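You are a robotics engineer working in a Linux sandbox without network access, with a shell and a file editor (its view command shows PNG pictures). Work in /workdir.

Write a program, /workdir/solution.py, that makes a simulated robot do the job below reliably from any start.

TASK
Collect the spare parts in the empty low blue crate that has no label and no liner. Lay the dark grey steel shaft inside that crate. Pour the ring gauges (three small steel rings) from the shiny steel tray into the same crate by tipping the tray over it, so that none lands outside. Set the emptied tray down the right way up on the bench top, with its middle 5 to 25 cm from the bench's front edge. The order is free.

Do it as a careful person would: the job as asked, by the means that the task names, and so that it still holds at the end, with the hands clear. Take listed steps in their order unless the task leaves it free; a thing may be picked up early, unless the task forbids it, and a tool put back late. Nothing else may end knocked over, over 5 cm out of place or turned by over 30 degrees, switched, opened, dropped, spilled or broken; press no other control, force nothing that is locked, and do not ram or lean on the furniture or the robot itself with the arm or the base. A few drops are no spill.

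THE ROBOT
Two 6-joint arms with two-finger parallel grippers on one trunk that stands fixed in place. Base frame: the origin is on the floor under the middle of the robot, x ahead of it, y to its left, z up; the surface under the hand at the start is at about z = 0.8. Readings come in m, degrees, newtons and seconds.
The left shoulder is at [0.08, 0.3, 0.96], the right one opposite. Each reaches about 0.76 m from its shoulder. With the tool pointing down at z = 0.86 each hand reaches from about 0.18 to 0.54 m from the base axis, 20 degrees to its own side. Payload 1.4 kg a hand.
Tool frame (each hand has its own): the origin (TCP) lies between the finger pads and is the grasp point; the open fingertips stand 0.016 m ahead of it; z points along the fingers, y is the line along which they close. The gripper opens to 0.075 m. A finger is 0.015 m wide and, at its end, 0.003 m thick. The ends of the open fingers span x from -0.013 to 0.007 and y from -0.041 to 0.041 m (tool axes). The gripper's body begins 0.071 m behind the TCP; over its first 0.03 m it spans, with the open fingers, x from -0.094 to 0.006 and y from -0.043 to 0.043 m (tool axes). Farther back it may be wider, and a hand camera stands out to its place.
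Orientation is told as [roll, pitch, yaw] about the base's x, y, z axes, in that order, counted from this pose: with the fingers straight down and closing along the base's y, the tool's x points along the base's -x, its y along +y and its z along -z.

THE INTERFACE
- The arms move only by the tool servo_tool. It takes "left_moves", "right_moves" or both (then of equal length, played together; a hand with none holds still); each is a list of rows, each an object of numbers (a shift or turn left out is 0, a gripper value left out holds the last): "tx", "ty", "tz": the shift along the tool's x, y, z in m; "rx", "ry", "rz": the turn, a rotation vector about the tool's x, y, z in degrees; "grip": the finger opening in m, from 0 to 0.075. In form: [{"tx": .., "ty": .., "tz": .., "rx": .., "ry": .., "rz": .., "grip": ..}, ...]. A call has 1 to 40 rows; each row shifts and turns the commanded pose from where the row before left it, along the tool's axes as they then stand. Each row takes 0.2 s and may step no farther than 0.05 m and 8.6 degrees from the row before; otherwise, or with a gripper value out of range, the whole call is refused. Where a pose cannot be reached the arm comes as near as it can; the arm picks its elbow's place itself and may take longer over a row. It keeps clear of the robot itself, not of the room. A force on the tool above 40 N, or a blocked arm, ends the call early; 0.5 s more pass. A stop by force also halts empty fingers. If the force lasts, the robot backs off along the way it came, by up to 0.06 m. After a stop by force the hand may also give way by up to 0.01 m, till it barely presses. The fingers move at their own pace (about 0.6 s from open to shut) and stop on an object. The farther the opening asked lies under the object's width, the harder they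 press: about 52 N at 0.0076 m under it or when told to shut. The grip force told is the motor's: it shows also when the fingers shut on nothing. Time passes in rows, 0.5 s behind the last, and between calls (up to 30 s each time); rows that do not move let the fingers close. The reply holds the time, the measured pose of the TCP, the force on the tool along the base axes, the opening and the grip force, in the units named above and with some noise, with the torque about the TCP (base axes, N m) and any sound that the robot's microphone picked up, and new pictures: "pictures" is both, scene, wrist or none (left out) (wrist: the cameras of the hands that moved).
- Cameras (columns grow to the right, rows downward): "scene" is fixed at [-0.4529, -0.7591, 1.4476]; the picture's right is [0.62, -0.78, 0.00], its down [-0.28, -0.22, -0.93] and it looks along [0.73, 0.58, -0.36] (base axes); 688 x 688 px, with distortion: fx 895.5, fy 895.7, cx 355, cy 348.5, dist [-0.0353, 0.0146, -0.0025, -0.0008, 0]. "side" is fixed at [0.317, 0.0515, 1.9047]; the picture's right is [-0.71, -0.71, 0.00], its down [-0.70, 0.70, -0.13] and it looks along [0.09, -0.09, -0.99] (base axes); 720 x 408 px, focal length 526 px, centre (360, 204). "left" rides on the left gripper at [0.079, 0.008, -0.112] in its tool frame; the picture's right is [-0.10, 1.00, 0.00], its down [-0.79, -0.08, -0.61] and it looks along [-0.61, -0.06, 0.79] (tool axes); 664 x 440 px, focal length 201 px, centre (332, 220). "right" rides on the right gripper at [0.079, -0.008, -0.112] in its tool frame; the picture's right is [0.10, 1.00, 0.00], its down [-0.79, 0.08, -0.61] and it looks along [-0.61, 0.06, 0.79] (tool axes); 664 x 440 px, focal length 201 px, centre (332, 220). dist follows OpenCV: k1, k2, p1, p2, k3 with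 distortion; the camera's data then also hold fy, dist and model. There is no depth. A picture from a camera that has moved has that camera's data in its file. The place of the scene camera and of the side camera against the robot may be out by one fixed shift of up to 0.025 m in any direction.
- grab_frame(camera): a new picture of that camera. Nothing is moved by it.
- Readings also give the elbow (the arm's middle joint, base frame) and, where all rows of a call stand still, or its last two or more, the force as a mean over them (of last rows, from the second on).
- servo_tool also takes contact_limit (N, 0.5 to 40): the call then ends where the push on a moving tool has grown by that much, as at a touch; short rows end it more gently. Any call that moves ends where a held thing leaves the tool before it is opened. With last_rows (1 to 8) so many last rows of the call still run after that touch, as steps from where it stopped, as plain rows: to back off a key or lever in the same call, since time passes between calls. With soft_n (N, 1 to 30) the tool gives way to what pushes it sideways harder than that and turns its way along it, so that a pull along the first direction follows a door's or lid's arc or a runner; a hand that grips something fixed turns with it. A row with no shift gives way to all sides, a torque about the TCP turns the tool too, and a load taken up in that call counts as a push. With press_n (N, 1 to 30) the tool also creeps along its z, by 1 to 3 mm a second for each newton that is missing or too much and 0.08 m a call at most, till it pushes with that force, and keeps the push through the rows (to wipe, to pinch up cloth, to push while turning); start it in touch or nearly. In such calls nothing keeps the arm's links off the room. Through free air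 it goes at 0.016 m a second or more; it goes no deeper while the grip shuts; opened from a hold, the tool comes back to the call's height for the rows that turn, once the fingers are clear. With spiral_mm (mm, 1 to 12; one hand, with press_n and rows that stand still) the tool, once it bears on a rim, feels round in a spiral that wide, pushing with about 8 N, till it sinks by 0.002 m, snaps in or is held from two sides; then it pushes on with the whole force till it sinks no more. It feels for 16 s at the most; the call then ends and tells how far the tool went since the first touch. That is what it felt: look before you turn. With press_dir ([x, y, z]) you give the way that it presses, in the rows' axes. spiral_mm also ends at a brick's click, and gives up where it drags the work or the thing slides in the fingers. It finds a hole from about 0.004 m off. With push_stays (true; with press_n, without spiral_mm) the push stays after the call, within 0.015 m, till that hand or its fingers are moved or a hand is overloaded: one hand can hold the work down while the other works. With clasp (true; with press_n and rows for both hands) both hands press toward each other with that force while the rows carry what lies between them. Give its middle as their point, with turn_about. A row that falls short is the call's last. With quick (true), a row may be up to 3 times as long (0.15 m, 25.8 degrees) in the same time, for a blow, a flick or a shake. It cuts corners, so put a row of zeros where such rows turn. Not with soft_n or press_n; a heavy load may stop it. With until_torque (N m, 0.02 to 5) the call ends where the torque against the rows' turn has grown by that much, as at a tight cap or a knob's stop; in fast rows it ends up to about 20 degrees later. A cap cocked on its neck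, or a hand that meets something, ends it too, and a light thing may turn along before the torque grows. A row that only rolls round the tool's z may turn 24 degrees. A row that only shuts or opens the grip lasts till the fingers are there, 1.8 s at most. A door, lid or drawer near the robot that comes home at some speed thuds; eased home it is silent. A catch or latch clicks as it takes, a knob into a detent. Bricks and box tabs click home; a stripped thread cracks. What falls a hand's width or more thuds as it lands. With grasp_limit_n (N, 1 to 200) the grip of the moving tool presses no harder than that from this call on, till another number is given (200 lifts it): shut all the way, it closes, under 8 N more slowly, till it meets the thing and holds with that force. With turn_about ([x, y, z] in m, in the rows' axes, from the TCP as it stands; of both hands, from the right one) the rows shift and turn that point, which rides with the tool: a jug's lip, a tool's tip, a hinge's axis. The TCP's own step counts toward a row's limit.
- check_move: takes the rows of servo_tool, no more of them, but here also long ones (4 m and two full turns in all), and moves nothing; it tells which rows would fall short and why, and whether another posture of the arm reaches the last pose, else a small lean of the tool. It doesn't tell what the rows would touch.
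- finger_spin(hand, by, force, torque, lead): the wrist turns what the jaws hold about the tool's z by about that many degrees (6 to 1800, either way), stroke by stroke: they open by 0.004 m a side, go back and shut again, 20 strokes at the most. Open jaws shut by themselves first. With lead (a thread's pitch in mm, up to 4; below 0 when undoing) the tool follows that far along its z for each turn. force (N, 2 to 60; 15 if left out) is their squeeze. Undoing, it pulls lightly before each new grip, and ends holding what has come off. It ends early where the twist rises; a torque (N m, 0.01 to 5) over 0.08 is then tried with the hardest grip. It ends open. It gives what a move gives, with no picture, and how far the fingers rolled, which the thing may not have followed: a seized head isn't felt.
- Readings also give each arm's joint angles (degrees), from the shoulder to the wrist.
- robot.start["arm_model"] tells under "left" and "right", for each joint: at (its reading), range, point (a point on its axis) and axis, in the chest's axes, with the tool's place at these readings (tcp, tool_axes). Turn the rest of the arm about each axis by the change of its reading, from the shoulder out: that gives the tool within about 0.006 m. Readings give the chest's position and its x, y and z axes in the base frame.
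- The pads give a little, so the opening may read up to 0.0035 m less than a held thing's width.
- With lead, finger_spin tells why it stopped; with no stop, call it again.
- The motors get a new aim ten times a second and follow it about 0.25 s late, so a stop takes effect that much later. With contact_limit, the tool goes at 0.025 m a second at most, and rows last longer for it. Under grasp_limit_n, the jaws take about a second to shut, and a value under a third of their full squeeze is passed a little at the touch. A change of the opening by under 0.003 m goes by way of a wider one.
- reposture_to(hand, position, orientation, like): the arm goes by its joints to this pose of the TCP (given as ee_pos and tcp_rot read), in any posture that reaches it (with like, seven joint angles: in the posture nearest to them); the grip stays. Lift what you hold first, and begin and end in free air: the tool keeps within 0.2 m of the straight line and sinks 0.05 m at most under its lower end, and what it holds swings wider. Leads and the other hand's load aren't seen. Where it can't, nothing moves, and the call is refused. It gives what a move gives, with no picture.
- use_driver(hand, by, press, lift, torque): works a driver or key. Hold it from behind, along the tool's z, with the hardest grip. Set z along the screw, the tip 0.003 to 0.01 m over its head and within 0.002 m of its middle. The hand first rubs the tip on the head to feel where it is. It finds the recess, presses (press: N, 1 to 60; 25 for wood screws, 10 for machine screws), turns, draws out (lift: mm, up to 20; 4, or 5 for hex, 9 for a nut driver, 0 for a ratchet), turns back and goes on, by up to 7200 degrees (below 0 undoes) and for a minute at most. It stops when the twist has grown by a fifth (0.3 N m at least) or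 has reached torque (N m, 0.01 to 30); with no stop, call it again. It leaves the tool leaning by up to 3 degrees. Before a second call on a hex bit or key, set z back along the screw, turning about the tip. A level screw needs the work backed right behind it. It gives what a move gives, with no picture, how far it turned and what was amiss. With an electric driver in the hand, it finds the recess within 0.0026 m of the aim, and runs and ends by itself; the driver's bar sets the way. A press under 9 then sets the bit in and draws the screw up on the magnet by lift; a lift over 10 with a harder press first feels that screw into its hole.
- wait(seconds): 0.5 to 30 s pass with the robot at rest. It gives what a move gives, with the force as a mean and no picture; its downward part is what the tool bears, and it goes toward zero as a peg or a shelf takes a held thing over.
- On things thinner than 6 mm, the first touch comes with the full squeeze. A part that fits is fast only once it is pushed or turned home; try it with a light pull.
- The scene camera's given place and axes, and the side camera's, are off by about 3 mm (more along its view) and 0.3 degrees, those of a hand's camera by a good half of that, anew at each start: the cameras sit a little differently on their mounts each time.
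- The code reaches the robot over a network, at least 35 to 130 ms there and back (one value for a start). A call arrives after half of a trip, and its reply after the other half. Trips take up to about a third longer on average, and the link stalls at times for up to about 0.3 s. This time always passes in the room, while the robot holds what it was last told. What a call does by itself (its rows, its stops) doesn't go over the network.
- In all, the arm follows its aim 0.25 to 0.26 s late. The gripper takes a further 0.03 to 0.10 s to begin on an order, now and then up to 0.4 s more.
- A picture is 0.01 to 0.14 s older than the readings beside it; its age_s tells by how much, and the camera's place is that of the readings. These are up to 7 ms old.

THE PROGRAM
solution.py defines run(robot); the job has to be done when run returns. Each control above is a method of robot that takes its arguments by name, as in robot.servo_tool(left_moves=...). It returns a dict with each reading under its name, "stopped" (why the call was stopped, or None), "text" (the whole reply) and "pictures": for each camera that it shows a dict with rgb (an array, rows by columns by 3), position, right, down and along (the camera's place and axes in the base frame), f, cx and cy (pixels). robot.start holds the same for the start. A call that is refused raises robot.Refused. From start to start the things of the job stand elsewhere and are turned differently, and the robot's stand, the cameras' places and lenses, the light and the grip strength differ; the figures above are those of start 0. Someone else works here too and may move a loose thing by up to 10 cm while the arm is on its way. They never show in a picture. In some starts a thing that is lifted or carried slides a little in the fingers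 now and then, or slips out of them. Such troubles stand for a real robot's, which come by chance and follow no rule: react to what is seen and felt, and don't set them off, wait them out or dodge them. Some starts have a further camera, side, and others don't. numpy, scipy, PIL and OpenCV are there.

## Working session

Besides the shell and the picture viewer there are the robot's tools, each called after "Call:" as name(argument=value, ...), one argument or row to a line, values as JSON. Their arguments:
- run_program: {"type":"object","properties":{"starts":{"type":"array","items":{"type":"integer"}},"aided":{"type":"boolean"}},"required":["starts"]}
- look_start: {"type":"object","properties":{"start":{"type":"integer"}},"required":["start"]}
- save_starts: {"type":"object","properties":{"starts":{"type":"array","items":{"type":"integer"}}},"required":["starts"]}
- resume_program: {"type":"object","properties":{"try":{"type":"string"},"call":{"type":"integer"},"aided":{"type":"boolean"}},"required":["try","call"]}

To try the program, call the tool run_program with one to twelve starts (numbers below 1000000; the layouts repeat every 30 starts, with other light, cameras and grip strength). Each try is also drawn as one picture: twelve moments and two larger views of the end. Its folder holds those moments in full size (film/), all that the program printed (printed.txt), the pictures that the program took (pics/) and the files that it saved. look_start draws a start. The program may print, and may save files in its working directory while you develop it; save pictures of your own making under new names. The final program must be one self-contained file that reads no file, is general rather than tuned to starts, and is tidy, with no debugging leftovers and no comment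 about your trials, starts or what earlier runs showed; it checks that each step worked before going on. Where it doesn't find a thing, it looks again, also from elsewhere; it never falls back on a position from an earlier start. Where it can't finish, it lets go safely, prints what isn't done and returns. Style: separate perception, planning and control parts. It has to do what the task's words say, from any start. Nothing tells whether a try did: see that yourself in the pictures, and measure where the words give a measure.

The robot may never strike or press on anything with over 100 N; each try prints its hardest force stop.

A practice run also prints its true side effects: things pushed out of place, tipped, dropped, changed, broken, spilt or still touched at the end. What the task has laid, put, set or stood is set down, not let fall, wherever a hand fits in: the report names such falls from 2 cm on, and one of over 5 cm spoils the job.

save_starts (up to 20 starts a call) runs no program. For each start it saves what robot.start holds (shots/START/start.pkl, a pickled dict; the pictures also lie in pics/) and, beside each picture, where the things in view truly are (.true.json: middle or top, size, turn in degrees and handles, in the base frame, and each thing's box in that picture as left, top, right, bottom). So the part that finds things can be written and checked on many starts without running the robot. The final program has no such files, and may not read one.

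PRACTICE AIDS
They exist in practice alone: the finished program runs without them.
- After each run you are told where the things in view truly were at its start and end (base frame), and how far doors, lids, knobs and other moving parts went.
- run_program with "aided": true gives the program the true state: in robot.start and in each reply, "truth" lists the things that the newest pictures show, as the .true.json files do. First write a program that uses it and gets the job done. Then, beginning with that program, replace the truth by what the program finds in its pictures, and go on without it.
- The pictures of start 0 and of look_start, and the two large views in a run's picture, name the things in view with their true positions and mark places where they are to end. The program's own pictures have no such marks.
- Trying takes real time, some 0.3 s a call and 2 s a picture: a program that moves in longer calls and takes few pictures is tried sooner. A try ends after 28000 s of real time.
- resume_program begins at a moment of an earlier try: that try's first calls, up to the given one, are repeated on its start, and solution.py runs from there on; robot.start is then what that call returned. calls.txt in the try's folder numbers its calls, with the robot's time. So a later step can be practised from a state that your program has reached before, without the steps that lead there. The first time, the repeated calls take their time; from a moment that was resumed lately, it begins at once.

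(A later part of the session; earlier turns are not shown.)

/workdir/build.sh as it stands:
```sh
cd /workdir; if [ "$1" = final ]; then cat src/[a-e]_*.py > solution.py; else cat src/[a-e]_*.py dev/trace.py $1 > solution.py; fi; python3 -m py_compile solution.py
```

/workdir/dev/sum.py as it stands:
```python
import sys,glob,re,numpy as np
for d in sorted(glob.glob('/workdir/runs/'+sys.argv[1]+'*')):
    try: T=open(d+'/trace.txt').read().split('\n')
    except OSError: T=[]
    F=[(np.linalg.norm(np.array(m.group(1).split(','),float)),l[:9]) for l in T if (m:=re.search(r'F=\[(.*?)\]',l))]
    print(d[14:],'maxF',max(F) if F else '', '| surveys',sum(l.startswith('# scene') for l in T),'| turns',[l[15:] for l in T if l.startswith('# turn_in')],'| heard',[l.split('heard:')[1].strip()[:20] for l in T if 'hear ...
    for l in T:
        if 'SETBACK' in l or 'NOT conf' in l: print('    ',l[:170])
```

Call:
run_program(
  starts=[240,241,242,243,244,245,246,247,248,249,260,262],
)

```text
start 240: the program ran to its end; ended at 134 s after 78 calls; force stops 0; side effects: none; picture: runs/030_start240/film.png
truly, at the start (base frame, m): dark steel shaft middle [0.445, 0.324, 0.805], turned -1.0 degrees; empty low crate top [0.475, 0.05, 0.814], turned 0.0 degrees; steel wash tray middle [0.47, -0.27, 0.822], turned 0.0 degrees; empty low crate middle [0.475, 0.05, 0.837], turned 0.0 degrees; 12 mm GO ring gauge middle [0.378, -0.27, 0.809], turned -90.0 degrees; 6 mm GO ring gauge middle [0.47, -0.27, 0.809], turned -90.0 degrees; 5 mm GO ring gauge middle [0.424, -0.27, 0.809], turned -90.0 degrees; front of the inspection bench top [0.465, -0.5, 0.8], turned -90.0 degrees; 8 mm GO ring gauge middle [0.635, -0.235, 0.805], turned -103.0 degrees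; left bench drawer middle [0.493, 0.23, 0.652], slid to 0.0 (shut 0.0, open 0.34); steel shaft middle [0.655, 0.352, 0.819], turned -90.0 degrees; steel shaft middle [0.665, 0.35, 0.819], turned -90.0 degrees; 10 mm GO ring gauge middle [0.635, -0.155, 0.805], turned -78.0 degrees; steel shaft middle [0.675, 0.352, 0.819], turned -90.0 degrees; dial needle middle [0.664, -0.43, 0.931], turned to -0.1 degrees (shut 0.0, open 576.0); steel shaft middle [0.686, 0.35, 0.819], turned -90.0 degrees
truly, at the end (base frame, m): dark steel shaft middle [0.396, 0.059, 0.819], turned -91.0 degrees; empty low crate top [0.475, 0.05, 0.814], turned 0.0 degrees; steel wash tray middle [0.451, -0.384, 0.822], turned -76.0 degrees; empty low crate middle [0.475, 0.05, 0.837], turned 0.0 degrees; 12 mm GO ring gauge middle [0.424, -0.002, 0.819], turned -8.0 degrees; 6 mm GO ring gauge middle [0.465, -0.006, 0.819], turned 118.0 degrees; 5 mm GO ring gauge middle [0.422, 0.044, 0.819], turned 0.0 degrees; front of the inspection bench top [0.465, -0.5, 0.8], turned -90.0 degrees; 8 mm GO ring gauge middle [0.635, -0.235, 0.805], turned -103.0 degrees; 10 mm GO ring gauge middle [0.635, -0.155, 0.805], turned -78.0 degrees; steel shaft middle [0.655, 0.352, 0.819], turned -90.0 degrees; left bench drawer middle [0.493, 0.23, 0.652], slid to 0.0 (shut 0.0, open 0.34); steel shaft middle [0.665, 0.35, 0.819], turned -90.0 degrees; dial arm middle [0.688, -0.434, 0.925], turned to -0.0 degrees (shut 0.0, open 100.0)
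truly, parts that move: left bench drawer slides from 0 (shut) to 340 (open) mm: 0 at the start, 0 to 0 on the way, 0 at the end; dial needle turns from 0 (shut) to 576 (open) degrees: -0.1 at the start, -0.1 to -0.1 on the way, -0.1 at the end; dial arm turns from 0 (shut) to 100 (open) degrees: -0 at the start, -0 to -0 on the way, -0 at the end; dial plunger slides from 0 (shut) to 8 (open) mm: -0 at the start, -0 to -0 on the way, -0 at the end; lid of the gauge case turns from 0 (shut) to 105 (open) degrees: -0 at the start, -0 to -0 on the way, -0 at the end
The job is done.

start 241: the program ran to its end; ended at 131 s after 78 calls; force stops 0; side effects: none; picture: runs/030_start241/film.png
truly, at the start (base frame, m): dark steel shaft middle [0.488, 0.395, 0.805], turned -168.0 degrees; empty low crate top [0.475, 0.0, 0.814], turned 0.0 degrees; steel wash tray middle [0.47, -0.32, 0.822], turned 0.0 degrees; empty low crate middle [0.475, 0.0, 0.837], turned 0.0 degrees; 12 mm GO ring gauge middle [0.378, -0.32, 0.809], turned -90.0 degrees; 6 mm GO ring gauge middle [0.47, -0.32, 0.809], turned -90.0 degrees; 5 mm GO ring gauge middle [0.424, -0.32, 0.809], turned -90.0 degrees; front of the inspection bench top [0.465, -0.55, 0.8], turned -90.0 degrees; 8 mm GO ring gauge middle [0.635, -0.285, 0.805], turned -103.0 degrees; 10 mm GO ring gauge middle [0.635, -0.205, 0.805], turned -78.0 degrees; dial needle middle [0.664, -0.48, 0.931], turned to -0.1 degrees (shut 0.0, open 576.0); dial arm middle [0.688, -0.484, 0.925], turned to -0.0 degrees (shut 0.0, open 100.0); lid of the gauge case middle [0.779, -0.25, 0.824], turned to -0.0 degrees (shut 0.0, open 105.0); wooden gauge case middle [0.78, -0.25, 0.81], turned -90.0 degrees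; steel shaft middle [0.751, -0.056, 0.805], turned -180.0 degrees
truly, at the end (base frame, m): dark steel shaft middle [0.409, 0.014, 0.819], turned 91.0 degrees; empty low crate top [0.475, 0.0, 0.814], turned 0.0 degrees; steel wash tray middle [0.454, -0.445, 0.822], turned -75.0 degrees; empty low crate middle [0.475, 0.0, 0.837], turned 0.0 degrees; 12 mm GO ring gauge middle [0.462, -0.03, 0.824], turned -87.0 degrees; 6 mm GO ring gauge middle [0.434, -0.032, 0.819], turned -74.0 degrees; 5 mm GO ring gauge middle [0.419, -0.003, 0.825], turned -25.0 degrees; front of the inspection bench top [0.465, -0.55, 0.8], turned -90.0 degrees; 10 mm GO ring gauge middle [0.635, -0.205, 0.805], turned -78.0 degrees; 8 mm GO ring gauge middle [0.635, -0.285, 0.805], turned -103.0 degrees; left bench drawer middle [0.493, 0.18, 0.652], slid to 0.0 (shut 0.0, open 0.34)
truly, parts that move: dial needle turns from 0 (shut) to 576 (open) degrees: -0.1 at the start, -0.1 to -0.1 on the way, -0.1 at the end; dial arm turns from 0 (shut) to 100 (open) degrees: -0 at the start, -0 to -0 on the way, -0 at the end; lid of the gauge case turns from 0 (shut) to 105 (open) degrees: -0 at the start, -0 to -0 on the way, -0 at the end; left bench drawer slides from 0 (shut) to 340 (open) mm: 0 at the start, 0 to 0 on the way, 0 at the end; dial plunger slides from 0 (shut) to 8 (open) mm: -0 at the start, -0 to -0 on the way, -0 at the end; sliding jaw of the caliper slides from 0 (shut) to 130 (open) mm: 20 at the start, 20 to 20 on the way, 20 at the end
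The job is done.

start 242: the program ran to its end; ended at 148 s after 88 calls; force stops 0; side effects: none; picture: runs/030_start242/film.png
truly, at the start (base frame, m): dark steel shaft middle [0.469, 0.395, 0.805], turned -76.0 degrees; empty low crate top [0.525, 0.0, 0.814], turned 0.0 degrees; steel wash tray middle [0.52, -0.32, 0.822], turned 0.0 degrees; empty low crate middle [0.525, 0.0, 0.837], turned 0.0 degrees; 12 mm GO ring gauge middle [0.428, -0.32, 0.809], turned -90.0 degrees; 6 mm GO ring gauge middle [0.52, -0.32, 0.809], turned -90.0 degrees; 5 mm GO ring gauge middle [0.474, -0.32, 0.809], turned -90.0 degrees; front of the inspection bench top [0.515, -0.55, 0.8], turned -90.0 degrees; 8 mm GO ring gauge middle [0.685, -0.285, 0.805], turned -103.0 degrees; left bench drawer middle [0.543, 0.18, 0.652], slid to 0.0 (shut 0.0, open 0.34); 10 mm GO ring gauge middle [0.685, -0.205, 0.805], turned -78.0 degrees; steel shaft middle [0.705, 0.302, 0.819], turned -90.0 degrees; steel shaft middle [0.715, 0.3, 0.819], turned -90.0 degrees; steel shaft middle [0.725, 0.302, 0.819], turned -90.0 degrees; steel shaft middle [0.736, 0.3, 0.819], turned -90.0 degrees; steel shaft middle [0.746, 0.298, 0.819], turned -90.0 degrees
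truly, at the end (base frame, m): dark steel shaft middle [0.454, -0.011, 0.819], turned 85.0 degrees; empty low crate top [0.525, 0.0, 0.814], turned 0.0 degrees; steel wash tray middle [0.491, -0.411, 0.822], turned -74.0 degrees; empty low crate middle [0.525, 0.0, 0.837], turned 0.0 degrees; 12 mm GO ring gauge middle [0.514, 0.081, 0.819], turned -48.0 degrees; 6 mm GO ring gauge middle [0.502, 0.11, 0.819], turned 10.0 degrees; 5 mm GO ring gauge middle [0.567, 0.094, 0.819], turned -60.0 degrees; front of the inspection bench top [0.515, -0.55, 0.8], turned -90.0 degrees; 10 mm GO ring gauge middle [0.685, -0.205, 0.805], turned -78.0 degrees; 8 mm GO ring gauge middle [0.685, -0.285, 0.805], turned -103.0 degrees
truly, parts that move: left bench drawer slides from 0 (shut) to 340 (open) mm: 0 at the start, 0 to 0 on the way, 0 at the end; dial needle turns from 0 (shut) to 576 (open) degrees: -0.1 at the start, -0.1 to -0.1 on the way, -0.1 at the end; dial plunger slides from 0 (shut) to 8 (open) mm: -0 at the start, -0 to -0 on the way, -0 at the end; dial arm turns from 0 (shut) to 100 (open) degrees: -0 at the start, -0 to -0 on the way, -0 at the end; lid of the gauge case turns from 0 (shut) to 105 (open) degrees: -0 at the start, -0 to -0 on the way, -0 at the end; sliding jaw of the caliper slides from 0 (shut) to 130 (open) mm: 20 at the start, 20 to 20 on the way, 20 at the end
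The job is done.

start 243: the program ran to its end; ended at 130 s after 79 calls; force stops 0; side effects: none; picture: runs/030_start243/film.png
truly, at the start (base frame, m): dark steel shaft middle [0.431, 0.399, 0.805], turned -138.0 degrees; empty low crate top [0.475, 0.05, 0.814], turned 0.0 degrees; steel wash tray middle [0.47, -0.27, 0.822], turned 0.0 degrees; empty low crate middle [0.475, 0.05, 0.837], turned 0.0 degrees; 12 mm GO ring gauge middle [0.378, -0.27, 0.809], turned -90.0 degrees; 6 mm GO ring gauge middle [0.47, -0.27, 0.809], turned -90.0 degrees; 5 mm GO ring gauge middle [0.424, -0.27, 0.809], turned -90.0 degrees; front of the inspection bench top [0.465, -0.5, 0.8], turned -90.0 degrees; 8 mm GO ring gauge middle [0.635, -0.235, 0.805], turned -103.0 degrees; left bench drawer middle [0.493, 0.23, 0.652], slid to 0.0 (shut 0.0, open 0.34); 10 mm GO ring gauge middle [0.635, -0.155, 0.805], turned -78.0 degrees; dial needle middle [0.664, -0.43, 0.931], turned to -0.1 degrees (shut 0.0, open 576.0); dial arm middle [0.688, -0.434, 0.925], turned to -0.0 degrees (shut 0.0, open 100.0); steel shaft middle [0.716, 0.351, 0.819], turned -90.0 degrees; steel shaft middle [0.726, 0.351, 0.819], turned -90.0 degrees; steel shaft middle [0.737, 0.349, 0.819], turned -90.0 degrees
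truly, at the end (base frame, m): dark steel shaft middle [0.413, 0.048, 0.819], turned 91.0 degrees; empty low crate top [0.475, 0.05, 0.814], turned 0.0 degrees; steel wash tray middle [0.466, -0.397, 0.822], turned -75.0 degrees; empty low crate middle [0.475, 0.05, 0.837], turned 0.0 degrees; 12 mm GO ring gauge middle [0.445, 0.015, 0.819], turned -40.0 degrees; 6 mm GO ring gauge middle [0.462, -0.011, 0.819], turned -106.0 degrees; 5 mm GO ring gauge middle [0.431, 0.048, 0.824], turned 33.0 degrees; front of the inspection bench top [0.465, -0.5, 0.8], turned -90.0 degrees; 8 mm GO ring gauge middle [0.635, -0.235, 0.805], turned -103.0 degrees; 10 mm GO ring gauge middle [0.635, -0.155, 0.805], turned -78.0 degrees; left bench drawer middle [0.493, 0.23, 0.652], slid to 0.0 (shut 0.0, open 0.34)
truly, parts that move: left bench drawer slides from 0 (shut) to 340 (open) mm: 0 at the start, 0 to 0 on the way, 0 at the end; dial needle turns from 0 (shut) to 576 (open) degrees: -0.1 at the start, -0.1 to -0.1 on the way, -0.1 at the end; dial arm turns from 0 (shut) to 100 (open) degrees: -0 at the start, -0 to -0 on the way, -0 at the end; lid of the gauge case turns from 0 (shut) to 105 (open) degrees: -0 at the start, -0 to -0 on the way, -0 at the end; sliding jaw of the caliper slides from 0 (shut) to 130 (open) mm: 20 at the start, 20 to 20 on the way, 20 at the end; dial plunger slides from 0 (shut) to 8 (open) mm: -0 at the start, -0 to -0 on the way, -0 at the end
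The job is done.

start 244: the program ran to its end; ended at 138 s after 81 calls; force stops 0; side effects: none; picture: runs/030_start244/film.png
truly, at the start (base frame, m): dark steel shaft middle [0.462, 0.292, 0.805], turned -170.0 degrees; empty low crate top [0.475, 0.0, 0.814], turned 0.0 degrees; steel wash tray middle [0.47, -0.32, 0.822], turned 0.0 degrees; empty low crate middle [0.475, 0.0, 0.837], turned 0.0 degrees; 12 mm GO ring gauge middle [0.378, -0.32, 0.809], turned -90.0 degrees; 6 mm GO ring gauge middle [0.47, -0.32, 0.809], turned -90.0 degrees; 5 mm GO ring gauge middle [0.424, -0.32, 0.809], turned -90.0 degrees; front of the inspection bench top [0.465, -0.55, 0.8], turned -90.0 degrees; 8 mm GO ring gauge middle [0.635, -0.285, 0.805], turned -103.0 degrees; 10 mm GO ring gauge middle [0.635, -0.205, 0.805], turned -78.0 degrees; dial needle middle [0.664, -0.48, 0.931], turned to -0.1 degrees (shut 0.0, open 576.0); dial arm middle [0.688, -0.484, 0.925], turned to -0.0 degrees (shut 0.0, open 100.0); lid of the gauge case middle [0.779, -0.25, 0.824], turned to -0.0 degrees (shut 0.0, open 105.0); wooden gauge case middle [0.78, -0.25, 0.81], turned -90.0 degrees; steel shaft middle [0.751, -0.056, 0.805], turned -180.0 degrees
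truly, at the end (base frame, m): dark steel shaft middle [0.408, 0.013, 0.819], turned -100.0 degrees; empty low crate top [0.475, 0.0, 0.814], turned 0.0 degrees; steel wash tray middle [0.462, -0.421, 0.822], turned -76.0 degrees; empty low crate middle [0.475, 0.0, 0.837], turned 0.0 degrees; 12 mm GO ring gauge middle [0.348, -0.172, 0.829], turned 89.0 degrees; 6 mm GO ring gauge middle [0.486, 0.012, 0.819], turned -10.0 degrees; 5 mm GO ring gauge middle [0.445, 0.061, 0.819], turned 44.0 degrees; front of the inspection bench top [0.465, -0.55, 0.8], turned -90.0 degrees; 10 mm GO ring gauge middle [0.635, -0.205, 0.805], turned -78.0 degrees; 8 mm GO ring gauge middle [0.635, -0.285, 0.805], turned -103.0 degrees; left bench drawer middle [0.493, 0.18, 0.652], slid to 0.0 (shut 0.0, open 0.34); steel shaft middle [0.751, -0.056, 0.805], turned -180.0 degrees; steel shaft middle [0.747, -0.025, 0.805], turned 180.0 degrees; lid of the gauge case middle [0.779, -0.25, 0.824], turned to -0.0 degrees (shut 0.0, open 105.0); steel shaft middle [0.759, -0.046, 0.805], turned -180.0 degrees; steel shaft middle [0.748, -0.004, 0.805], turned -180.0 degrees
truly, parts that move: dial needle turns from 0 (shut) to 576 (open) degrees: -0.1 at the start, -0.1 to -0.1 on the way, -0.1 at the end; dial arm turns from 0 (shut) to 100 (open) degrees: -0 at the start, -0 to -0 on the way, -0 at the end; lid of the gauge case turns from 0 (shut) to 105 (open) degrees: -0 at the start, -0 to -0 on the way, -0 at the end; left bench drawer slides from 0 (shut) to 340 (open) mm: 0 at the start, 0 to 0 on the way, 0 at the end; dial plunger slides from 0 (shut) to 8 (open) mm: -0 at the start, -0 to -0 on the way, -0 at the end; sliding jaw of the caliper slides from 0 (shut) to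 130 (open) mm: 20 at the start, 20 to 20 on the way, 20 at the end
The job is done.

start 245: the program ran to its end; ended at 138 s after 80 calls; force stops 0; side effects: none; picture: runs/030_start245/film.png
truly, at the start (base frame, m): dark steel shaft middle [0.425, 0.272, 0.805], turned -15.0 degrees; empty low crate top [0.475, -0.05, 0.814], turned 0.0 degrees; steel wash tray middle [0.47, -0.37, 0.822], turned 0.0 degrees; empty low crate middle [0.475, -0.05, 0.837], turned 0.0 degrees; 12 mm GO ring gauge middle [0.378, -0.37, 0.809], turned -90.0 degrees; 6 mm GO ring gauge middle [0.47, -0.37, 0.809], turned -90.0 degrees; 5 mm GO ring gauge middle [0.424, -0.37, 0.809], turned -90.0 degrees; front of the inspection bench top [0.465, -0.6, 0.8], turned -90.0 degrees; 8 mm GO ring gauge middle [0.635, -0.335, 0.805], turned -103.0 degrees; 10 mm GO ring gauge middle [0.635, -0.255, 0.805], turned -78.0 degrees; left bench drawer middle [0.493, 0.13, 0.652], slid to 0.0 (shut 0.0, open 0.34); steel shaft middle [0.716, 0.251, 0.819], turned -90.0 degrees; steel shaft middle [0.726, 0.251, 0.819], turned -90.0 degrees; steel shaft middle [0.737, 0.249, 0.819], turned -90.0 degrees; dial needle middle [0.664, -0.53, 0.931], turned to -0.1 degrees (shut 0.0, open 576.0); dial plunger middle [0.675, -0.53, 0.874], slid to -0.0 (shut 0.0, open 0.008)
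truly, at the end (base frame, m): dark steel shaft middle [0.425, -0.03, 0.819], turned -89.0 degrees; empty low crate top [0.475, -0.05, 0.814], turned 0.0 degrees; steel wash tray middle [0.453, -0.476, 0.822], turned -76.0 degrees; empty low crate middle [0.475, -0.05, 0.837], turned 0.0 degrees; 12 mm GO ring gauge middle [0.446, -0.211, 0.819], turned 144.0 degrees; 6 mm GO ring gauge middle [0.475, -0.051, 0.819], turned -144.0 degrees; 5 mm GO ring gauge middle [0.449, -0.03, 0.819], turned -17.0 degrees; front of the inspection bench top [0.465, -0.6, 0.8], turned -90.0 degrees; 10 mm GO ring gauge middle [0.635, -0.255, 0.805], turned -78.0 degrees; 8 mm GO ring gauge middle [0.635, -0.335, 0.805], turned -103.0 degrees; left bench drawer middle [0.493, 0.13, 0.652], slid to 0.0 (shut 0.0, open 0.34)
truly, parts that move: left bench drawer slides from 0 (shut) to 340 (open) mm: 0 at the start, 0 to 0 on the way, 0 at the end; dial needle turns from 0 (shut) to 576 (open) degrees: -0.1 at the start, -0.1 to -0.1 on the way, -0.1 at the end; dial plunger slides from 0 (shut) to 8 (open) mm: -0 at the start, -0 to -0 on the way, -0 at the end; dial arm turns from 0 (shut) to 100 (open) degrees: -0 at the start, -0 to -0 on the way, -0 at the end; lid of the gauge case turns from 0 (shut) to 105 (open) degrees: -0 at the start, -0 to -0 on the way, -0 at the end; sliding jaw of the caliper slides from 0 (shut) to 130 (open) mm: 20 at the start, 20 to 20 on the way, 20 at the end
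The job is done.

start 246: the program ran to its end; ended at 132 s after 78 calls; force stops 0; side effects: none; picture: runs/030_start246/film.png
truly, at the start (base frame, m): dark steel shaft middle [0.536, 0.425, 0.805], turned 82.0 degrees; empty low crate top [0.475, 0.05, 0.814], turned 0.0 degrees; steel wash tray middle [0.47, -0.27, 0.822], turned 0.0 degrees; empty low crate middle [0.475, 0.05, 0.837], turned 0.0 degrees; 12 mm GO ring gauge middle [0.378, -0.27, 0.809], turned -90.0 degrees; 6 mm GO ring gauge middle [0.47, -0.27, 0.809], turned -90.0 degrees; 5 mm GO ring gauge middle [0.424, -0.27, 0.809], turned -90.0 degrees; front of the inspection bench top [0.465, -0.5, 0.8], turned -90.0 degrees; 8 mm GO ring gauge middle [0.635, -0.235, 0.805], turned -103.0 degrees; 10 mm GO ring gauge middle [0.635, -0.155, 0.805], turned -78.0 degrees; dial needle middle [0.664, -0.43, 0.931], turned to -0.1 degrees (shut 0.0, open 576.0); dial arm middle [0.688, -0.434, 0.925], turned to -0.0 degrees (shut 0.0, open 100.0); lid of the gauge case middle [0.779, -0.2, 0.824], turned to -0.0 degrees (shut 0.0, open 105.0); wooden gauge case middle [0.78, -0.2, 0.81], turned -90.0 degrees; steel shaft middle [0.655, 0.352, 0.819], turned -90.0 degrees; steel shaft middle [0.665, 0.35, 0.819], turned -90.0 degrees
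truly, at the end (base frame, m): dark steel shaft middle [0.412, 0.036, 0.819], turned -91.0 degrees; empty low crate top [0.475, 0.05, 0.814], turned 0.0 degrees; steel wash tray middle [0.464, -0.364, 0.822], turned -75.0 degrees; empty low crate middle [0.475, 0.05, 0.837], turned 0.0 degrees; 12 mm GO ring gauge middle [0.49, 0.013, 0.819], turned -59.0 degrees; 6 mm GO ring gauge middle [0.473, 0.045, 0.819], turned -123.0 degrees; 5 mm GO ring gauge middle [0.451, 0.11, 0.819], turned 42.0 degrees; front of the inspection bench top [0.465, -0.5, 0.8], turned -90.0 degrees; 8 mm GO ring gauge middle [0.635, -0.235, 0.805], turned -103.0 degrees; 10 mm GO ring gauge middle [0.635, -0.155, 0.805], turned -78.0 degrees; steel shaft middle [0.655, 0.352, 0.819], turned -90.0 degrees; left bench drawer middle [0.493, 0.23, 0.652], slid to 0.0 (shut 0.0, open 0.34); steel shaft middle [0.665, 0.35, 0.819], turned -90.0 degrees
truly, parts that move: dial needle turns from 0 (shut) to 576 (open) degrees: -0.1 at the start, -0.1 to -0.1 on the way, -0.1 at the end; dial arm turns from 0 (shut) to 100 (open) degrees: -0 at the start, -0 to -0 on the way, -0 at the end; lid of the gauge case turns from 0 (shut) to 105 (open) degrees: -0 at the start, -0 to -0 on the way, -0 at the end; left bench drawer slides from 0 (shut) to 340 (open) mm: 0 at the start, 0 to 0 on the way, 0 at the end; dial plunger slides from 0 (shut) to 8 (open) mm: -0 at the start, -0 to -0 on the way, -0 at the end
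The job is done.

start 247: the program ran to its end; ended at 141 s after 81 calls; force stops 0; side effects: none; picture: runs/030_start247/film.png
truly, at the start (base frame, m): dark steel shaft middle [0.474, 0.358, 0.805], turned 17.0 degrees; empty low crate top [0.475, 0.0, 0.814], turned 0.0 degrees; steel wash tray middle [0.47, -0.32, 0.822], turned 0.0 degrees; empty low crate middle [0.475, 0.0, 0.837], turned 0.0 degrees; 12 mm GO ring gauge middle [0.378, -0.32, 0.809], turned -90.0 degrees; 6 mm GO ring gauge middle [0.47, -0.32, 0.809], turned -90.0 degrees; 5 mm GO ring gauge middle [0.424, -0.32, 0.809], turned -90.0 degrees; front of the inspection bench top [0.465, -0.55, 0.8], turned -90.0 degrees; 8 mm GO ring gauge middle [0.635, -0.285, 0.805], turned -103.0 degrees; 10 mm GO ring gauge middle [0.635, -0.205, 0.805], turned -78.0 degrees; left bench drawer middle [0.493, 0.18, 0.652], slid to 0.0 (shut 0.0, open 0.34); steel shaft middle [0.706, 0.301, 0.819], turned -90.0 degrees; dial needle middle [0.664, -0.48, 0.931], turned to -0.1 degrees (shut 0.0, open 576.0); steel shaft middle [0.716, 0.301, 0.819], turned -90.0 degrees; dial plunger middle [0.675, -0.48, 0.874], slid to -0.0 (shut 0.0, open 0.008); steel shaft middle [0.726, 0.301, 0.819], turned -90.0 degrees
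truly, at the end (base frame, m): dark steel shaft middle [0.387, 0.005, 0.819], turned -90.0 degrees; empty low crate top [0.475, 0.0, 0.814], turned 0.0 degrees; steel wash tray middle [0.458, -0.442, 0.822], turned -75.0 degrees; empty low crate middle [0.475, 0.0, 0.837], turned 0.0 degrees; 12 mm GO ring gauge middle [0.479, -0.018, 0.83], turned -62.0 degrees; 6 mm GO ring gauge middle [0.442, 0.007, 0.819], turned -7.0 degrees; 5 mm GO ring gauge middle [0.447, -0.039, 0.819], turned 75.0 degrees; front of the inspection bench top [0.465, -0.55, 0.8], turned -90.0 degrees; 10 mm GO ring gauge middle [0.635, -0.205, 0.805], turned -78.0 degrees; 8 mm GO ring gauge middle [0.636, -0.285, 0.805], turned -103.0 degrees; left bench drawer middle [0.493, 0.18, 0.652], slid to 0.0 (shut 0.0, open 0.34)
truly, parts that move: left bench drawer slides from 0 (shut) to 340 (open) mm: 0 at the start, 0 to 0 on the way, 0 at the end; dial needle turns from 0 (shut) to 576 (open) degrees: -0.1 at the start, -0.1 to -0.1 on the way, -0.1 at the end; dial plunger slides from 0 (shut) to 8 (open) mm: -0 at the start, -0 to -0 on the way, -0 at the end; dial arm turns from 0 (shut) to 100 (open) degrees: -0 at the start, -0 to -0 on the way, -0 at the end; lid of the gauge case turns from 0 (shut) to 105 (open) degrees: -0 at the start, -0 to -0 on the way, -0 at the end; sliding jaw of the caliper slides from 0 (shut) to 130 (open) mm: 20 at the start, 20 to 20 on the way, 20 at the end
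The job is done.

start 248: the program ran to its end; ended at 133 s after 76 calls; force stops 0; side effects: none; picture: runs/030_start248/film.png
truly, at the start (base frame, m): dark steel shaft middle [0.471, 0.302, 0.805], turned 5.0 degrees; empty low crate top [0.475, 0.0, 0.814], turned 0.0 degrees; steel wash tray middle [0.47, -0.32, 0.822], turned 0.0 degrees; empty low crate middle [0.475, 0.0, 0.837], turned 0.0 degrees; 12 mm GO ring gauge middle [0.378, -0.32, 0.809], turned -90.0 degrees; 6 mm GO ring gauge middle [0.47, -0.32, 0.809], turned -90.0 degrees; 5 mm GO ring gauge middle [0.424, -0.32, 0.809], turned -90.0 degrees; front of the inspection bench top [0.465, -0.55, 0.8], turned -90.0 degrees; 8 mm GO ring gauge middle [0.635, -0.285, 0.805], turned -103.0 degrees; 10 mm GO ring gauge middle [0.635, -0.205, 0.805], turned -78.0 degrees; dial needle middle [0.664, -0.48, 0.931], turned to -0.1 degrees (shut 0.0, open 576.0); dial arm middle [0.688, -0.484, 0.925], turned to -0.0 degrees (shut 0.0, open 100.0); lid of the gauge case middle [0.779, -0.25, 0.824], turned to -0.0 degrees (shut 0.0, open 105.0); wooden gauge case middle [0.78, -0.25, 0.81], turned -90.0 degrees; steel shaft middle [0.751, -0.056, 0.805], turned -180.0 degrees; steel shaft middle [0.706, 0.301, 0.819], turned -90.0 degrees
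truly, at the end (base frame, m): dark steel shaft middle [0.415, 0.006, 0.819], turned -90.0 degrees; empty low crate top [0.475, 0.0, 0.814], turned 0.0 degrees; steel wash tray middle [0.457, -0.445, 0.822], turned -75.0 degrees; empty low crate middle [0.475, 0.0, 0.837], turned 0.0 degrees; 12 mm GO ring gauge middle [0.45, -0.04, 0.819], turned -47.0 degrees; 6 mm GO ring gauge middle [0.444, 0.016, 0.819], turned -68.0 degrees; 5 mm GO ring gauge middle [0.402, -0.002, 0.824], turned -55.0 degrees; front of the inspection bench top [0.465, -0.55, 0.8], turned -90.0 degrees; 10 mm GO ring gauge middle [0.635, -0.205, 0.805], turned -78.0 degrees; 8 mm GO ring gauge middle [0.635, -0.285, 0.805], turned -103.0 degrees; left bench drawer middle [0.493, 0.18, 0.652], slid to 0.0 (shut 0.0, open 0.34)
truly, parts that move: dial needle turns from 0 (shut) to 576 (open) degrees: -0.1 at the start, -0.1 to -0.1 on the way, -0.1 at the end; dial arm turns from 0 (shut) to 100 (open) degrees: -0 at the start, -0 to -0 on the way, -0 at the end; lid of the gauge case turns from 0 (shut) to 105 (open) degrees: -0 at the start, -0 to -0 on the way, -0 at the end; left bench drawer slides from 0 (shut) to 340 (open) mm: 0 at the start, 0 to 0 on the way, 0 at the end; sliding jaw of the caliper slides from 0 (shut) to 130 (open) mm: 20 at the start, 20 to 20 on the way, 20 at the end; dial plunger slides from 0 (shut) to 8 (open) mm: -0 at the start, -0 to -0 on the way, -0 at the end
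The job is done.

start 249: the program ran to its end; ended at 127 s after 79 calls; force stops 0; side effects: none; picture: runs/030_start249/film.png
truly, at the start (base frame, m): dark steel shaft middle [0.371, 0.24, 0.805], turned 178.0 degrees; empty low crate top [0.425, -0.05, 0.814], turned 0.0 degrees; steel wash tray middle [0.42, -0.37, 0.822], turned 0.0 degrees; empty low crate middle [0.425, -0.05, 0.837], turned 0.0 degrees; 12 mm GO ring gauge middle [0.328, -0.37, 0.809], turned -90.0 degrees; 6 mm GO ring gauge middle [0.42, -0.37, 0.809], turned -90.0 degrees; 5 mm GO ring gauge middle [0.374, -0.37, 0.809], turned -90.0 degrees; front of the inspection bench top [0.415, -0.6, 0.8], turned -90.0 degrees; 8 mm GO ring gauge middle [0.585, -0.335, 0.805], turned -103.0 degrees; 10 mm GO ring gauge middle [0.585, -0.255, 0.805], turned -78.0 degrees; steel shaft middle [0.646, 0.248, 0.819], turned -90.0 degrees; steel shaft middle [0.656, 0.251, 0.819], turned -90.0 degrees; steel shaft middle [0.666, 0.251, 0.819], turned -90.0 degrees; steel shaft middle [0.676, 0.251, 0.819], turned -90.0 degrees; steel shaft middle [0.687, 0.249, 0.819], turned -90.0 degrees; dial needle middle [0.614, -0.53, 0.931], turned to -0.1 degrees (shut 0.0, open 576.0)
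truly, at the end (base frame, m): dark steel shaft middle [0.358, -0.019, 0.819], turned 89.0 degrees; empty low crate top [0.425, -0.05, 0.814], turned 0.0 degrees; steel wash tray middle [0.395, -0.49, 0.822], turned -75.0 degrees; empty low crate middle [0.425, -0.05, 0.837], turned 0.0 degrees; 12 mm GO ring gauge middle [0.401, -0.078, 0.825], turned -62.0 degrees; 6 mm GO ring gauge middle [0.375, -0.066, 0.824], turned 172.0 degrees; 5 mm GO ring gauge middle [0.382, -0.029, 0.819], turned 34.0 degrees; front of the inspection bench top [0.415, -0.6, 0.8], turned -90.0 degrees; 10 mm GO ring gauge middle [0.585, -0.255, 0.805], turned -78.0 degrees; 8 mm GO ring gauge middle [0.585, -0.335, 0.805], turned -103.0 degrees; steel shaft middle [0.646, 0.248, 0.819], turned -90.0 degrees; steel shaft middle [0.656, 0.251, 0.819], turned -90.0 degrees; steel shaft middle [0.666, 0.251, 0.819], turned -90.0 degrees; left bench drawer middle [0.443, 0.13, 0.652], slid to 0.0 (shut 0.0, open 0.34); steel shaft middle [0.676, 0.251, 0.819], turned -90.0 degrees; steel shaft middle [0.687, 0.249, 0.819], turned -90.0 degrees
truly, parts that move: dial needle turns from 0 (shut) to 576 (open) degrees: -0.1 at the start, -0.1 to -0.1 on the way, -0.1 at the end; dial plunger slides from 0 (shut) to 8 (open) mm: -0 at the start, -0 to -0 on the way, -0 at the end; dial arm turns from 0 (shut) to 100 (open) degrees: -0 at the start, -0 to -0 on the way, -0 at the end; lid of the gauge case turns from 0 (shut) to 105 (open) degrees: -0 at the start, -0 to -0 on the way, -0 at the end; left bench drawer slides from 0 (shut) to 340 (open) mm: 0 at the start, 0 to 0 on the way, 0 at the end
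The job is done.

start 260: the program ran to its end; ended at 140 s after 83 calls; force stops 0; side effects: none; picture: runs/030_start260/film.png
truly, at the start (base frame, m): dark steel shaft middle [0.464, 0.248, 0.805], turned -18.0 degrees; empty low crate top [0.525, -0.05, 0.814], turned 0.0 degrees; steel wash tray middle [0.52, -0.37, 0.822], turned 0.0 degrees; empty low crate middle [0.525, -0.05, 0.837], turned 0.0 degrees; 12 mm GO ring gauge middle [0.428, -0.37, 0.809], turned -90.0 degrees; 6 mm GO ring gauge middle [0.52, -0.37, 0.809], turned -90.0 degrees; 5 mm GO ring gauge middle [0.474, -0.37, 0.809], turned -90.0 degrees; front of the inspection bench top [0.515, -0.6, 0.8], turned -90.0 degrees; 8 mm GO ring gauge middle [0.685, -0.335, 0.805], turned -103.0 degrees; 10 mm GO ring gauge middle [0.685, -0.255, 0.805], turned -78.0 degrees; left bench drawer middle [0.543, 0.13, 0.652], slid to 0.0 (shut 0.0, open 0.34); steel shaft middle [0.756, 0.251, 0.819], turned -90.0 degrees; steel shaft middle [0.766, 0.251, 0.819], turned -90.0 degrees; steel shaft middle [0.776, 0.251, 0.819], turned -90.0 degrees; dial needle middle [0.714, -0.53, 0.931], turned to -0.1 degrees (shut 0.0, open 576.0); steel shaft middle [0.787, 0.249, 0.819], turned -90.0 degrees
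truly, at the end (base frame, m): dark steel shaft middle [0.482, -0.034, 0.819], turned 80.0 degrees; empty low crate top [0.525, -0.05, 0.814], turned 0.0 degrees; steel wash tray middle [0.517, -0.473, 0.822], turned -76.0 degrees; empty low crate middle [0.525, -0.05, 0.837], turned 0.0 degrees; 12 mm GO ring gauge middle [0.527, 0.024, 0.819], turned -74.0 degrees; 6 mm GO ring gauge middle [0.538, -0.042, 0.819], turned 98.0 degrees; 5 mm GO ring gauge middle [0.582, 0.091, 0.819], turned -73.0 degrees; front of the inspection bench top [0.515, -0.6, 0.8], turned -90.0 degrees; 10 mm GO ring gauge middle [0.685, -0.255, 0.805], turned -78.0 degrees
truly, parts that move: left bench drawer slides from 0 (shut) to 340 (open) mm: 0 at the start, 0 to 0 on the way, 0 at the end; dial needle turns from 0 (shut) to 576 (open) degrees: -0.1 at the start, -0.1 to -0.1 on the way, -0.1 at the end; dial plunger slides from 0 (shut) to 8 (open) mm: -0 at the start, -0 to -0 on the way, -0 at the end; dial arm turns from 0 (shut) to 100 (open) degrees: -0 at the start, -0 to -0 on the way, -0 at the end; lid of the gauge case turns from 0 (shut) to 105 (open) degrees: -0 at the start, -0 to -0 on the way, -0 at the end; sliding jaw of the caliper slides from 0 (shut) to 130 (open) mm: 20 at the start, 20 to 20 on the way, 20 at the end
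The job is done.

start 262: the program ran to its end; ended at 136 s after 81 calls; force stops 0; side effects: none; picture: runs/030_start262/film.png
truly, at the start (base frame, m): dark steel shaft middle [0.547, 0.352, 0.805], turned -26.0 degrees; empty low crate top [0.525, -0.05, 0.814], turned 0.0 degrees; steel wash tray middle [0.52, -0.37, 0.822], turned 0.0 degrees; empty low crate middle [0.525, -0.05, 0.837], turned 0.0 degrees; 12 mm GO ring gauge middle [0.428, -0.37, 0.809], turned -90.0 degrees; 6 mm GO ring gauge middle [0.52, -0.37, 0.809], turned -90.0 degrees; 5 mm GO ring gauge middle [0.474, -0.37, 0.809], turned -90.0 degrees; front of the inspection bench top [0.515, -0.6, 0.8], turned -90.0 degrees; 8 mm GO ring gauge middle [0.685, -0.335, 0.805], turned -103.0 degrees; 10 mm GO ring gauge middle [0.685, -0.255, 0.805], turned -78.0 degrees; dial plunger middle [0.725, -0.53, 0.874], slid to -0.0 (shut 0.0, open 0.008); dial arm middle [0.738, -0.534, 0.925], turned to -0.0 degrees (shut 0.0, open 100.0); lid of the gauge case middle [0.829, -0.3, 0.824], turned to -0.0 degrees (shut 0.0, open 105.0); wooden gauge case middle [0.83, -0.3, 0.81], turned -90.0 degrees
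truly, at the end (base frame, m): dark steel shaft middle [0.476, -0.043, 0.819], turned -99.0 degrees; empty low crate top [0.525, -0.05, 0.814], turned 0.0 degrees; steel wash tray middle [0.497, -0.48, 0.822], turned -75.0 degrees; empty low crate middle [0.525, -0.05, 0.837], turned 0.0 degrees; 12 mm GO ring gauge middle [0.558, 0.016, 0.819], turned -68.0 degrees; 6 mm GO ring gauge middle [0.458, -0.027, 0.819], turned -83.0 degrees; 5 mm GO ring gauge middle [0.463, 0.045, 0.819], turned -134.0 degrees; front of the inspection bench top [0.515, -0.6, 0.8], turned -90.0 degrees; 10 mm GO ring gauge middle [0.685, -0.255, 0.805], turned -78.0 degrees
truly, parts that move: dial plunger slides from 0 (shut) to 8 (open) mm: -0 at the start, -0 to -0 on the way, -0 at the end; dial arm turns from 0 (shut) to 100 (open) degrees: -0 at the start, -0 to -0 on the way, -0 at the end; lid of the gauge case turns from 0 (shut) to 105 (open) degrees: -0 at the start, -0 to -0 on the way, -0 at the end; left bench drawer slides from 0 (shut) to 340 (open) mm: 0 at the start, 0 to 0 on the way, 0 at the end; dial needle turns from 0 (shut) to 576 (open) degrees: -0.1 at the start, -0.1 to -0.1 on the way, -0.1 at the end; sliding jaw of the caliper slides from 0 (shut) to 130 (open) mm: 20 at the start, 20 to 20 on the way, 20 at the end
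The job is done.
```

```bash
cd /workdir; python3 dev/sum.py 030; sh build.sh final; awk 'length>120' solution.py | wc -l; grep -nE "NOTE|TRACE|pickle|open\(|truth|start ?[0-9]|trial|earlier run|TODO|debug" solution.py; python3 -m pyflakes solution.py 2>&1 | head; wc -l solution.py; tail -8 solution.py
```

```text
030_start240 maxF (np.float64(17.52512482123879), 't=90.5 r ') | surveys 3 | turns ['0.0', '0.0', '0.0', '0.0'] | heard ['thud']
030_start241 maxF (np.float64(18.58870624868767), 't=93.2 r ') | surveys 3 | turns ['-1.0', '-1.0', '-1.0', '0.0'] | heard ['thud, thud']
030_start242 maxF (np.float64(19.54533192350542), 't=100.0 r') | surveys 3 | turns ['1.0', '1.0', '1.0', '5.0', '5.0'] | heard ['thud, thud, thud']
     # crate NOT confirmed [ 2.1  0.3 -1.1] [-0.  0. -1.]
     # crate NOT confirmed [ 0.8  0.9 -0.3] [0. 0. 0.]
030_start243 maxF (np.float64(17.392239648762892), 't=99.8 r ') | surveys 3 | turns ['-1.0', '-1.0', '-1.0', '0.0'] | heard ['thud, thud, thud']
030_start244 maxF (np.float64(16.373759494996865), 't=84.0 r ') | surveys 4 | turns ['0.0', '-1.0', '1.0', '2.0'] | heard ['thud']
030_start245 maxF (np.float64(16.142800252744255), 't=105.2 r') | surveys 3 | turns ['2.0', '2.0', '2.0', '9.0', '9.0'] | heard ['thud, thud']
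030_start246 maxF (np.float64(18.322936445886615), 't=90.0 r ') | surveys 3 | turns ['0.0', '-1.0', '1.0', '4.0'] | heard ['thud']
     # crate NOT confirmed [-0.9 -5.   0.5] [-0. -1. -0.]
030_start247 maxF (np.float64(18.270741637930303), 't=96.8 r ') | surveys 3 | turns ['0.0', '0.0', '0.0', '0.0'] | heard ['thud, thud, thud']
030_start248 maxF (np.float64(14.806755215103678), 't=103.0 r') | surveys 3 | turns ['0.0', '0.0', '0.0', '0.0'] | heard ['thud, thud, thud']
030_start249 maxF (np.float64(19.633135256499404), 't=84.0 r ') | surveys 3 | turns ['0.0', '0.0', '0.0', '0.0'] | heard ['thud, thud, thud']
030_start260 maxF (np.float64(19.36930561481232), 't=97.0 r ') | surveys 3 | turns ['0.0', '-1.0', '-1.0', '0.0'] | heard ['thud, thud, thud']
030_start262 maxF (np.float64(17.665220066560167), 't=103.9 r') | surveys 3 | turns ['0.0', '0.0', '2.0', '9.0', '9.0'] | heard ['thud, thud']
0
python3.13: No module named pyflakes
1411 solution.py
                    hand.recover()
            attempts[step] += 1
        return list(undone)


def run(robot):
    undone = Job(robot).work()
    print("Not done: " + "; ".join(undone) + "." if undone else "The job is done.")
```

```bash
cd /workdir; python3 - <<'EOF'
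import ast,re,collections
src=open('solution.py').read()
t=ast.parse(src)
words=collections.Counter(re.findall(r'[A-Za-z_][A-Za-z_0-9]*',src))
defs=[n.name for n in ast.walk(t) if isinstance(n,(ast.FunctionDef,ast.ClassDef))]
for n in t.body:
    if isinstance(n,ast.Assign):
        defs+=[x.id for tg in n.targets for x in ast.walk(tg) if isinstance(x,ast.Name)]
    if isinstance(n,(ast.Import,ast.ImportFrom)): defs+=[(a.asname or a.name) for a in n.names]
print('unused:',[d for d in defs if words[d]<2 and not d.startswith('__')])
for f in ast.walk(t):
    if isinstance(f,ast.FunctionDef):
        st={x.id for x in ast.walk(f) if isinstance(x,ast.Name) and isinstance(x.ctx,ast.Store)}|{a.arg for a in f.args.args}
        ld={x.id for x in ast.walk(f) if isinstance(x,ast.Name) and isinstance(x.ctx,ast.Load)}
        u=[s for s in st-ld if not s.startswith('_') and s!='self']
        if u: print(f.name,u)
print([ (i+1) for i,l in enumerate(src.split('\n')) if l!=l.rstrip()])
EOF
grep -n "#" solution.py | grep -v "=====" | cut -c1-130; cp solution.py dev/final_031.py; md5sum solution.py
```

```text
unused: []
[]
17:# Geometry and known sizes
21:DOWN = np.diag([-1.0, 1.0, -1.0])      # the tool's axes with the fingers straight down
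25:CLUTTER_Z = BENCH_Z + 0.22              # other things on the bench are taken to be this tall
32:FINGER_TIP = 0.016                     # how far the fingertips stand ahead of the TCP
149:# Perception
152:FIXED = [0.003, 0.003, 0.3, 0, 0]                           # spreads of x, y, yaw, pitch and roll: of a known thing,
153:LOOSE = [0.1, 0.1, 20, 0, 0]                                # of one that is sought,
154:PROPPED = [0.1, 0.1, 20, 6, 6]                              # and of a tray that may rest on something low
155:NEW_BIAS = [4.0] * 3 + [0.004] * 3                          # spreads of a hand's bias: not yet measured,
156:OLD_BIAS = [1.5] * 3 + [0.006] * 3                          # measured in another posture,
157:FRESH_BIAS = [0.5] * 3 + [0.002] * 3                        # and measured in this one
159:UNSEEN = -1000.0                                            # the pixel place of a point behind the camera
281:    reach: float = np.inf              # an edge that has look-alikes is sought only this near
668:        self.rings, self.tray_loaded = 0, False        # how many rings show in the crate, and if any in the tray
711:# Planning
722:POURING_TILTS = (84, 92, 100, *range(104, 118, 2), 120, 125)    # small steps where rings slide over the end wall
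723:VIEWPOINTS = ((0.32, 0.21, 1.05, 16, 0), (0.44, 0.15, 1.0, 8, 0), (0.31, 0.38, 1.05, 16, -12))   # x, y, z, lean, yaw
724:TRAY_SAG = 10.0                        # how far the wrist gives under the tray with the tool level
882:    # ---- the shaft
917:    # ---- the tray
1001:# Control
1007:LEVEL_SINK = 0.034                     # how far the loaded arm sinks as the tool comes level
1016:        self.aim = tool_pose(self.reply, side)         # the pose that the robot was last told
1017:        self.give = np.zeros(6)                        # joint angles reached, less those told
1018:        self.trail = []                                # the poses passed since a thing was taken
1176:        self.shaft_laid = self.tray_tipped = self.tray_stood = False      # by a hand, not by a fall
1178:    # ---- looking and getting about
1246:    # ---- the shaft
1294:    # ---- the tray
1372:    # ---- the whole
f2e90fba8d03f989c710ce86d001c9c3  solution.py
```

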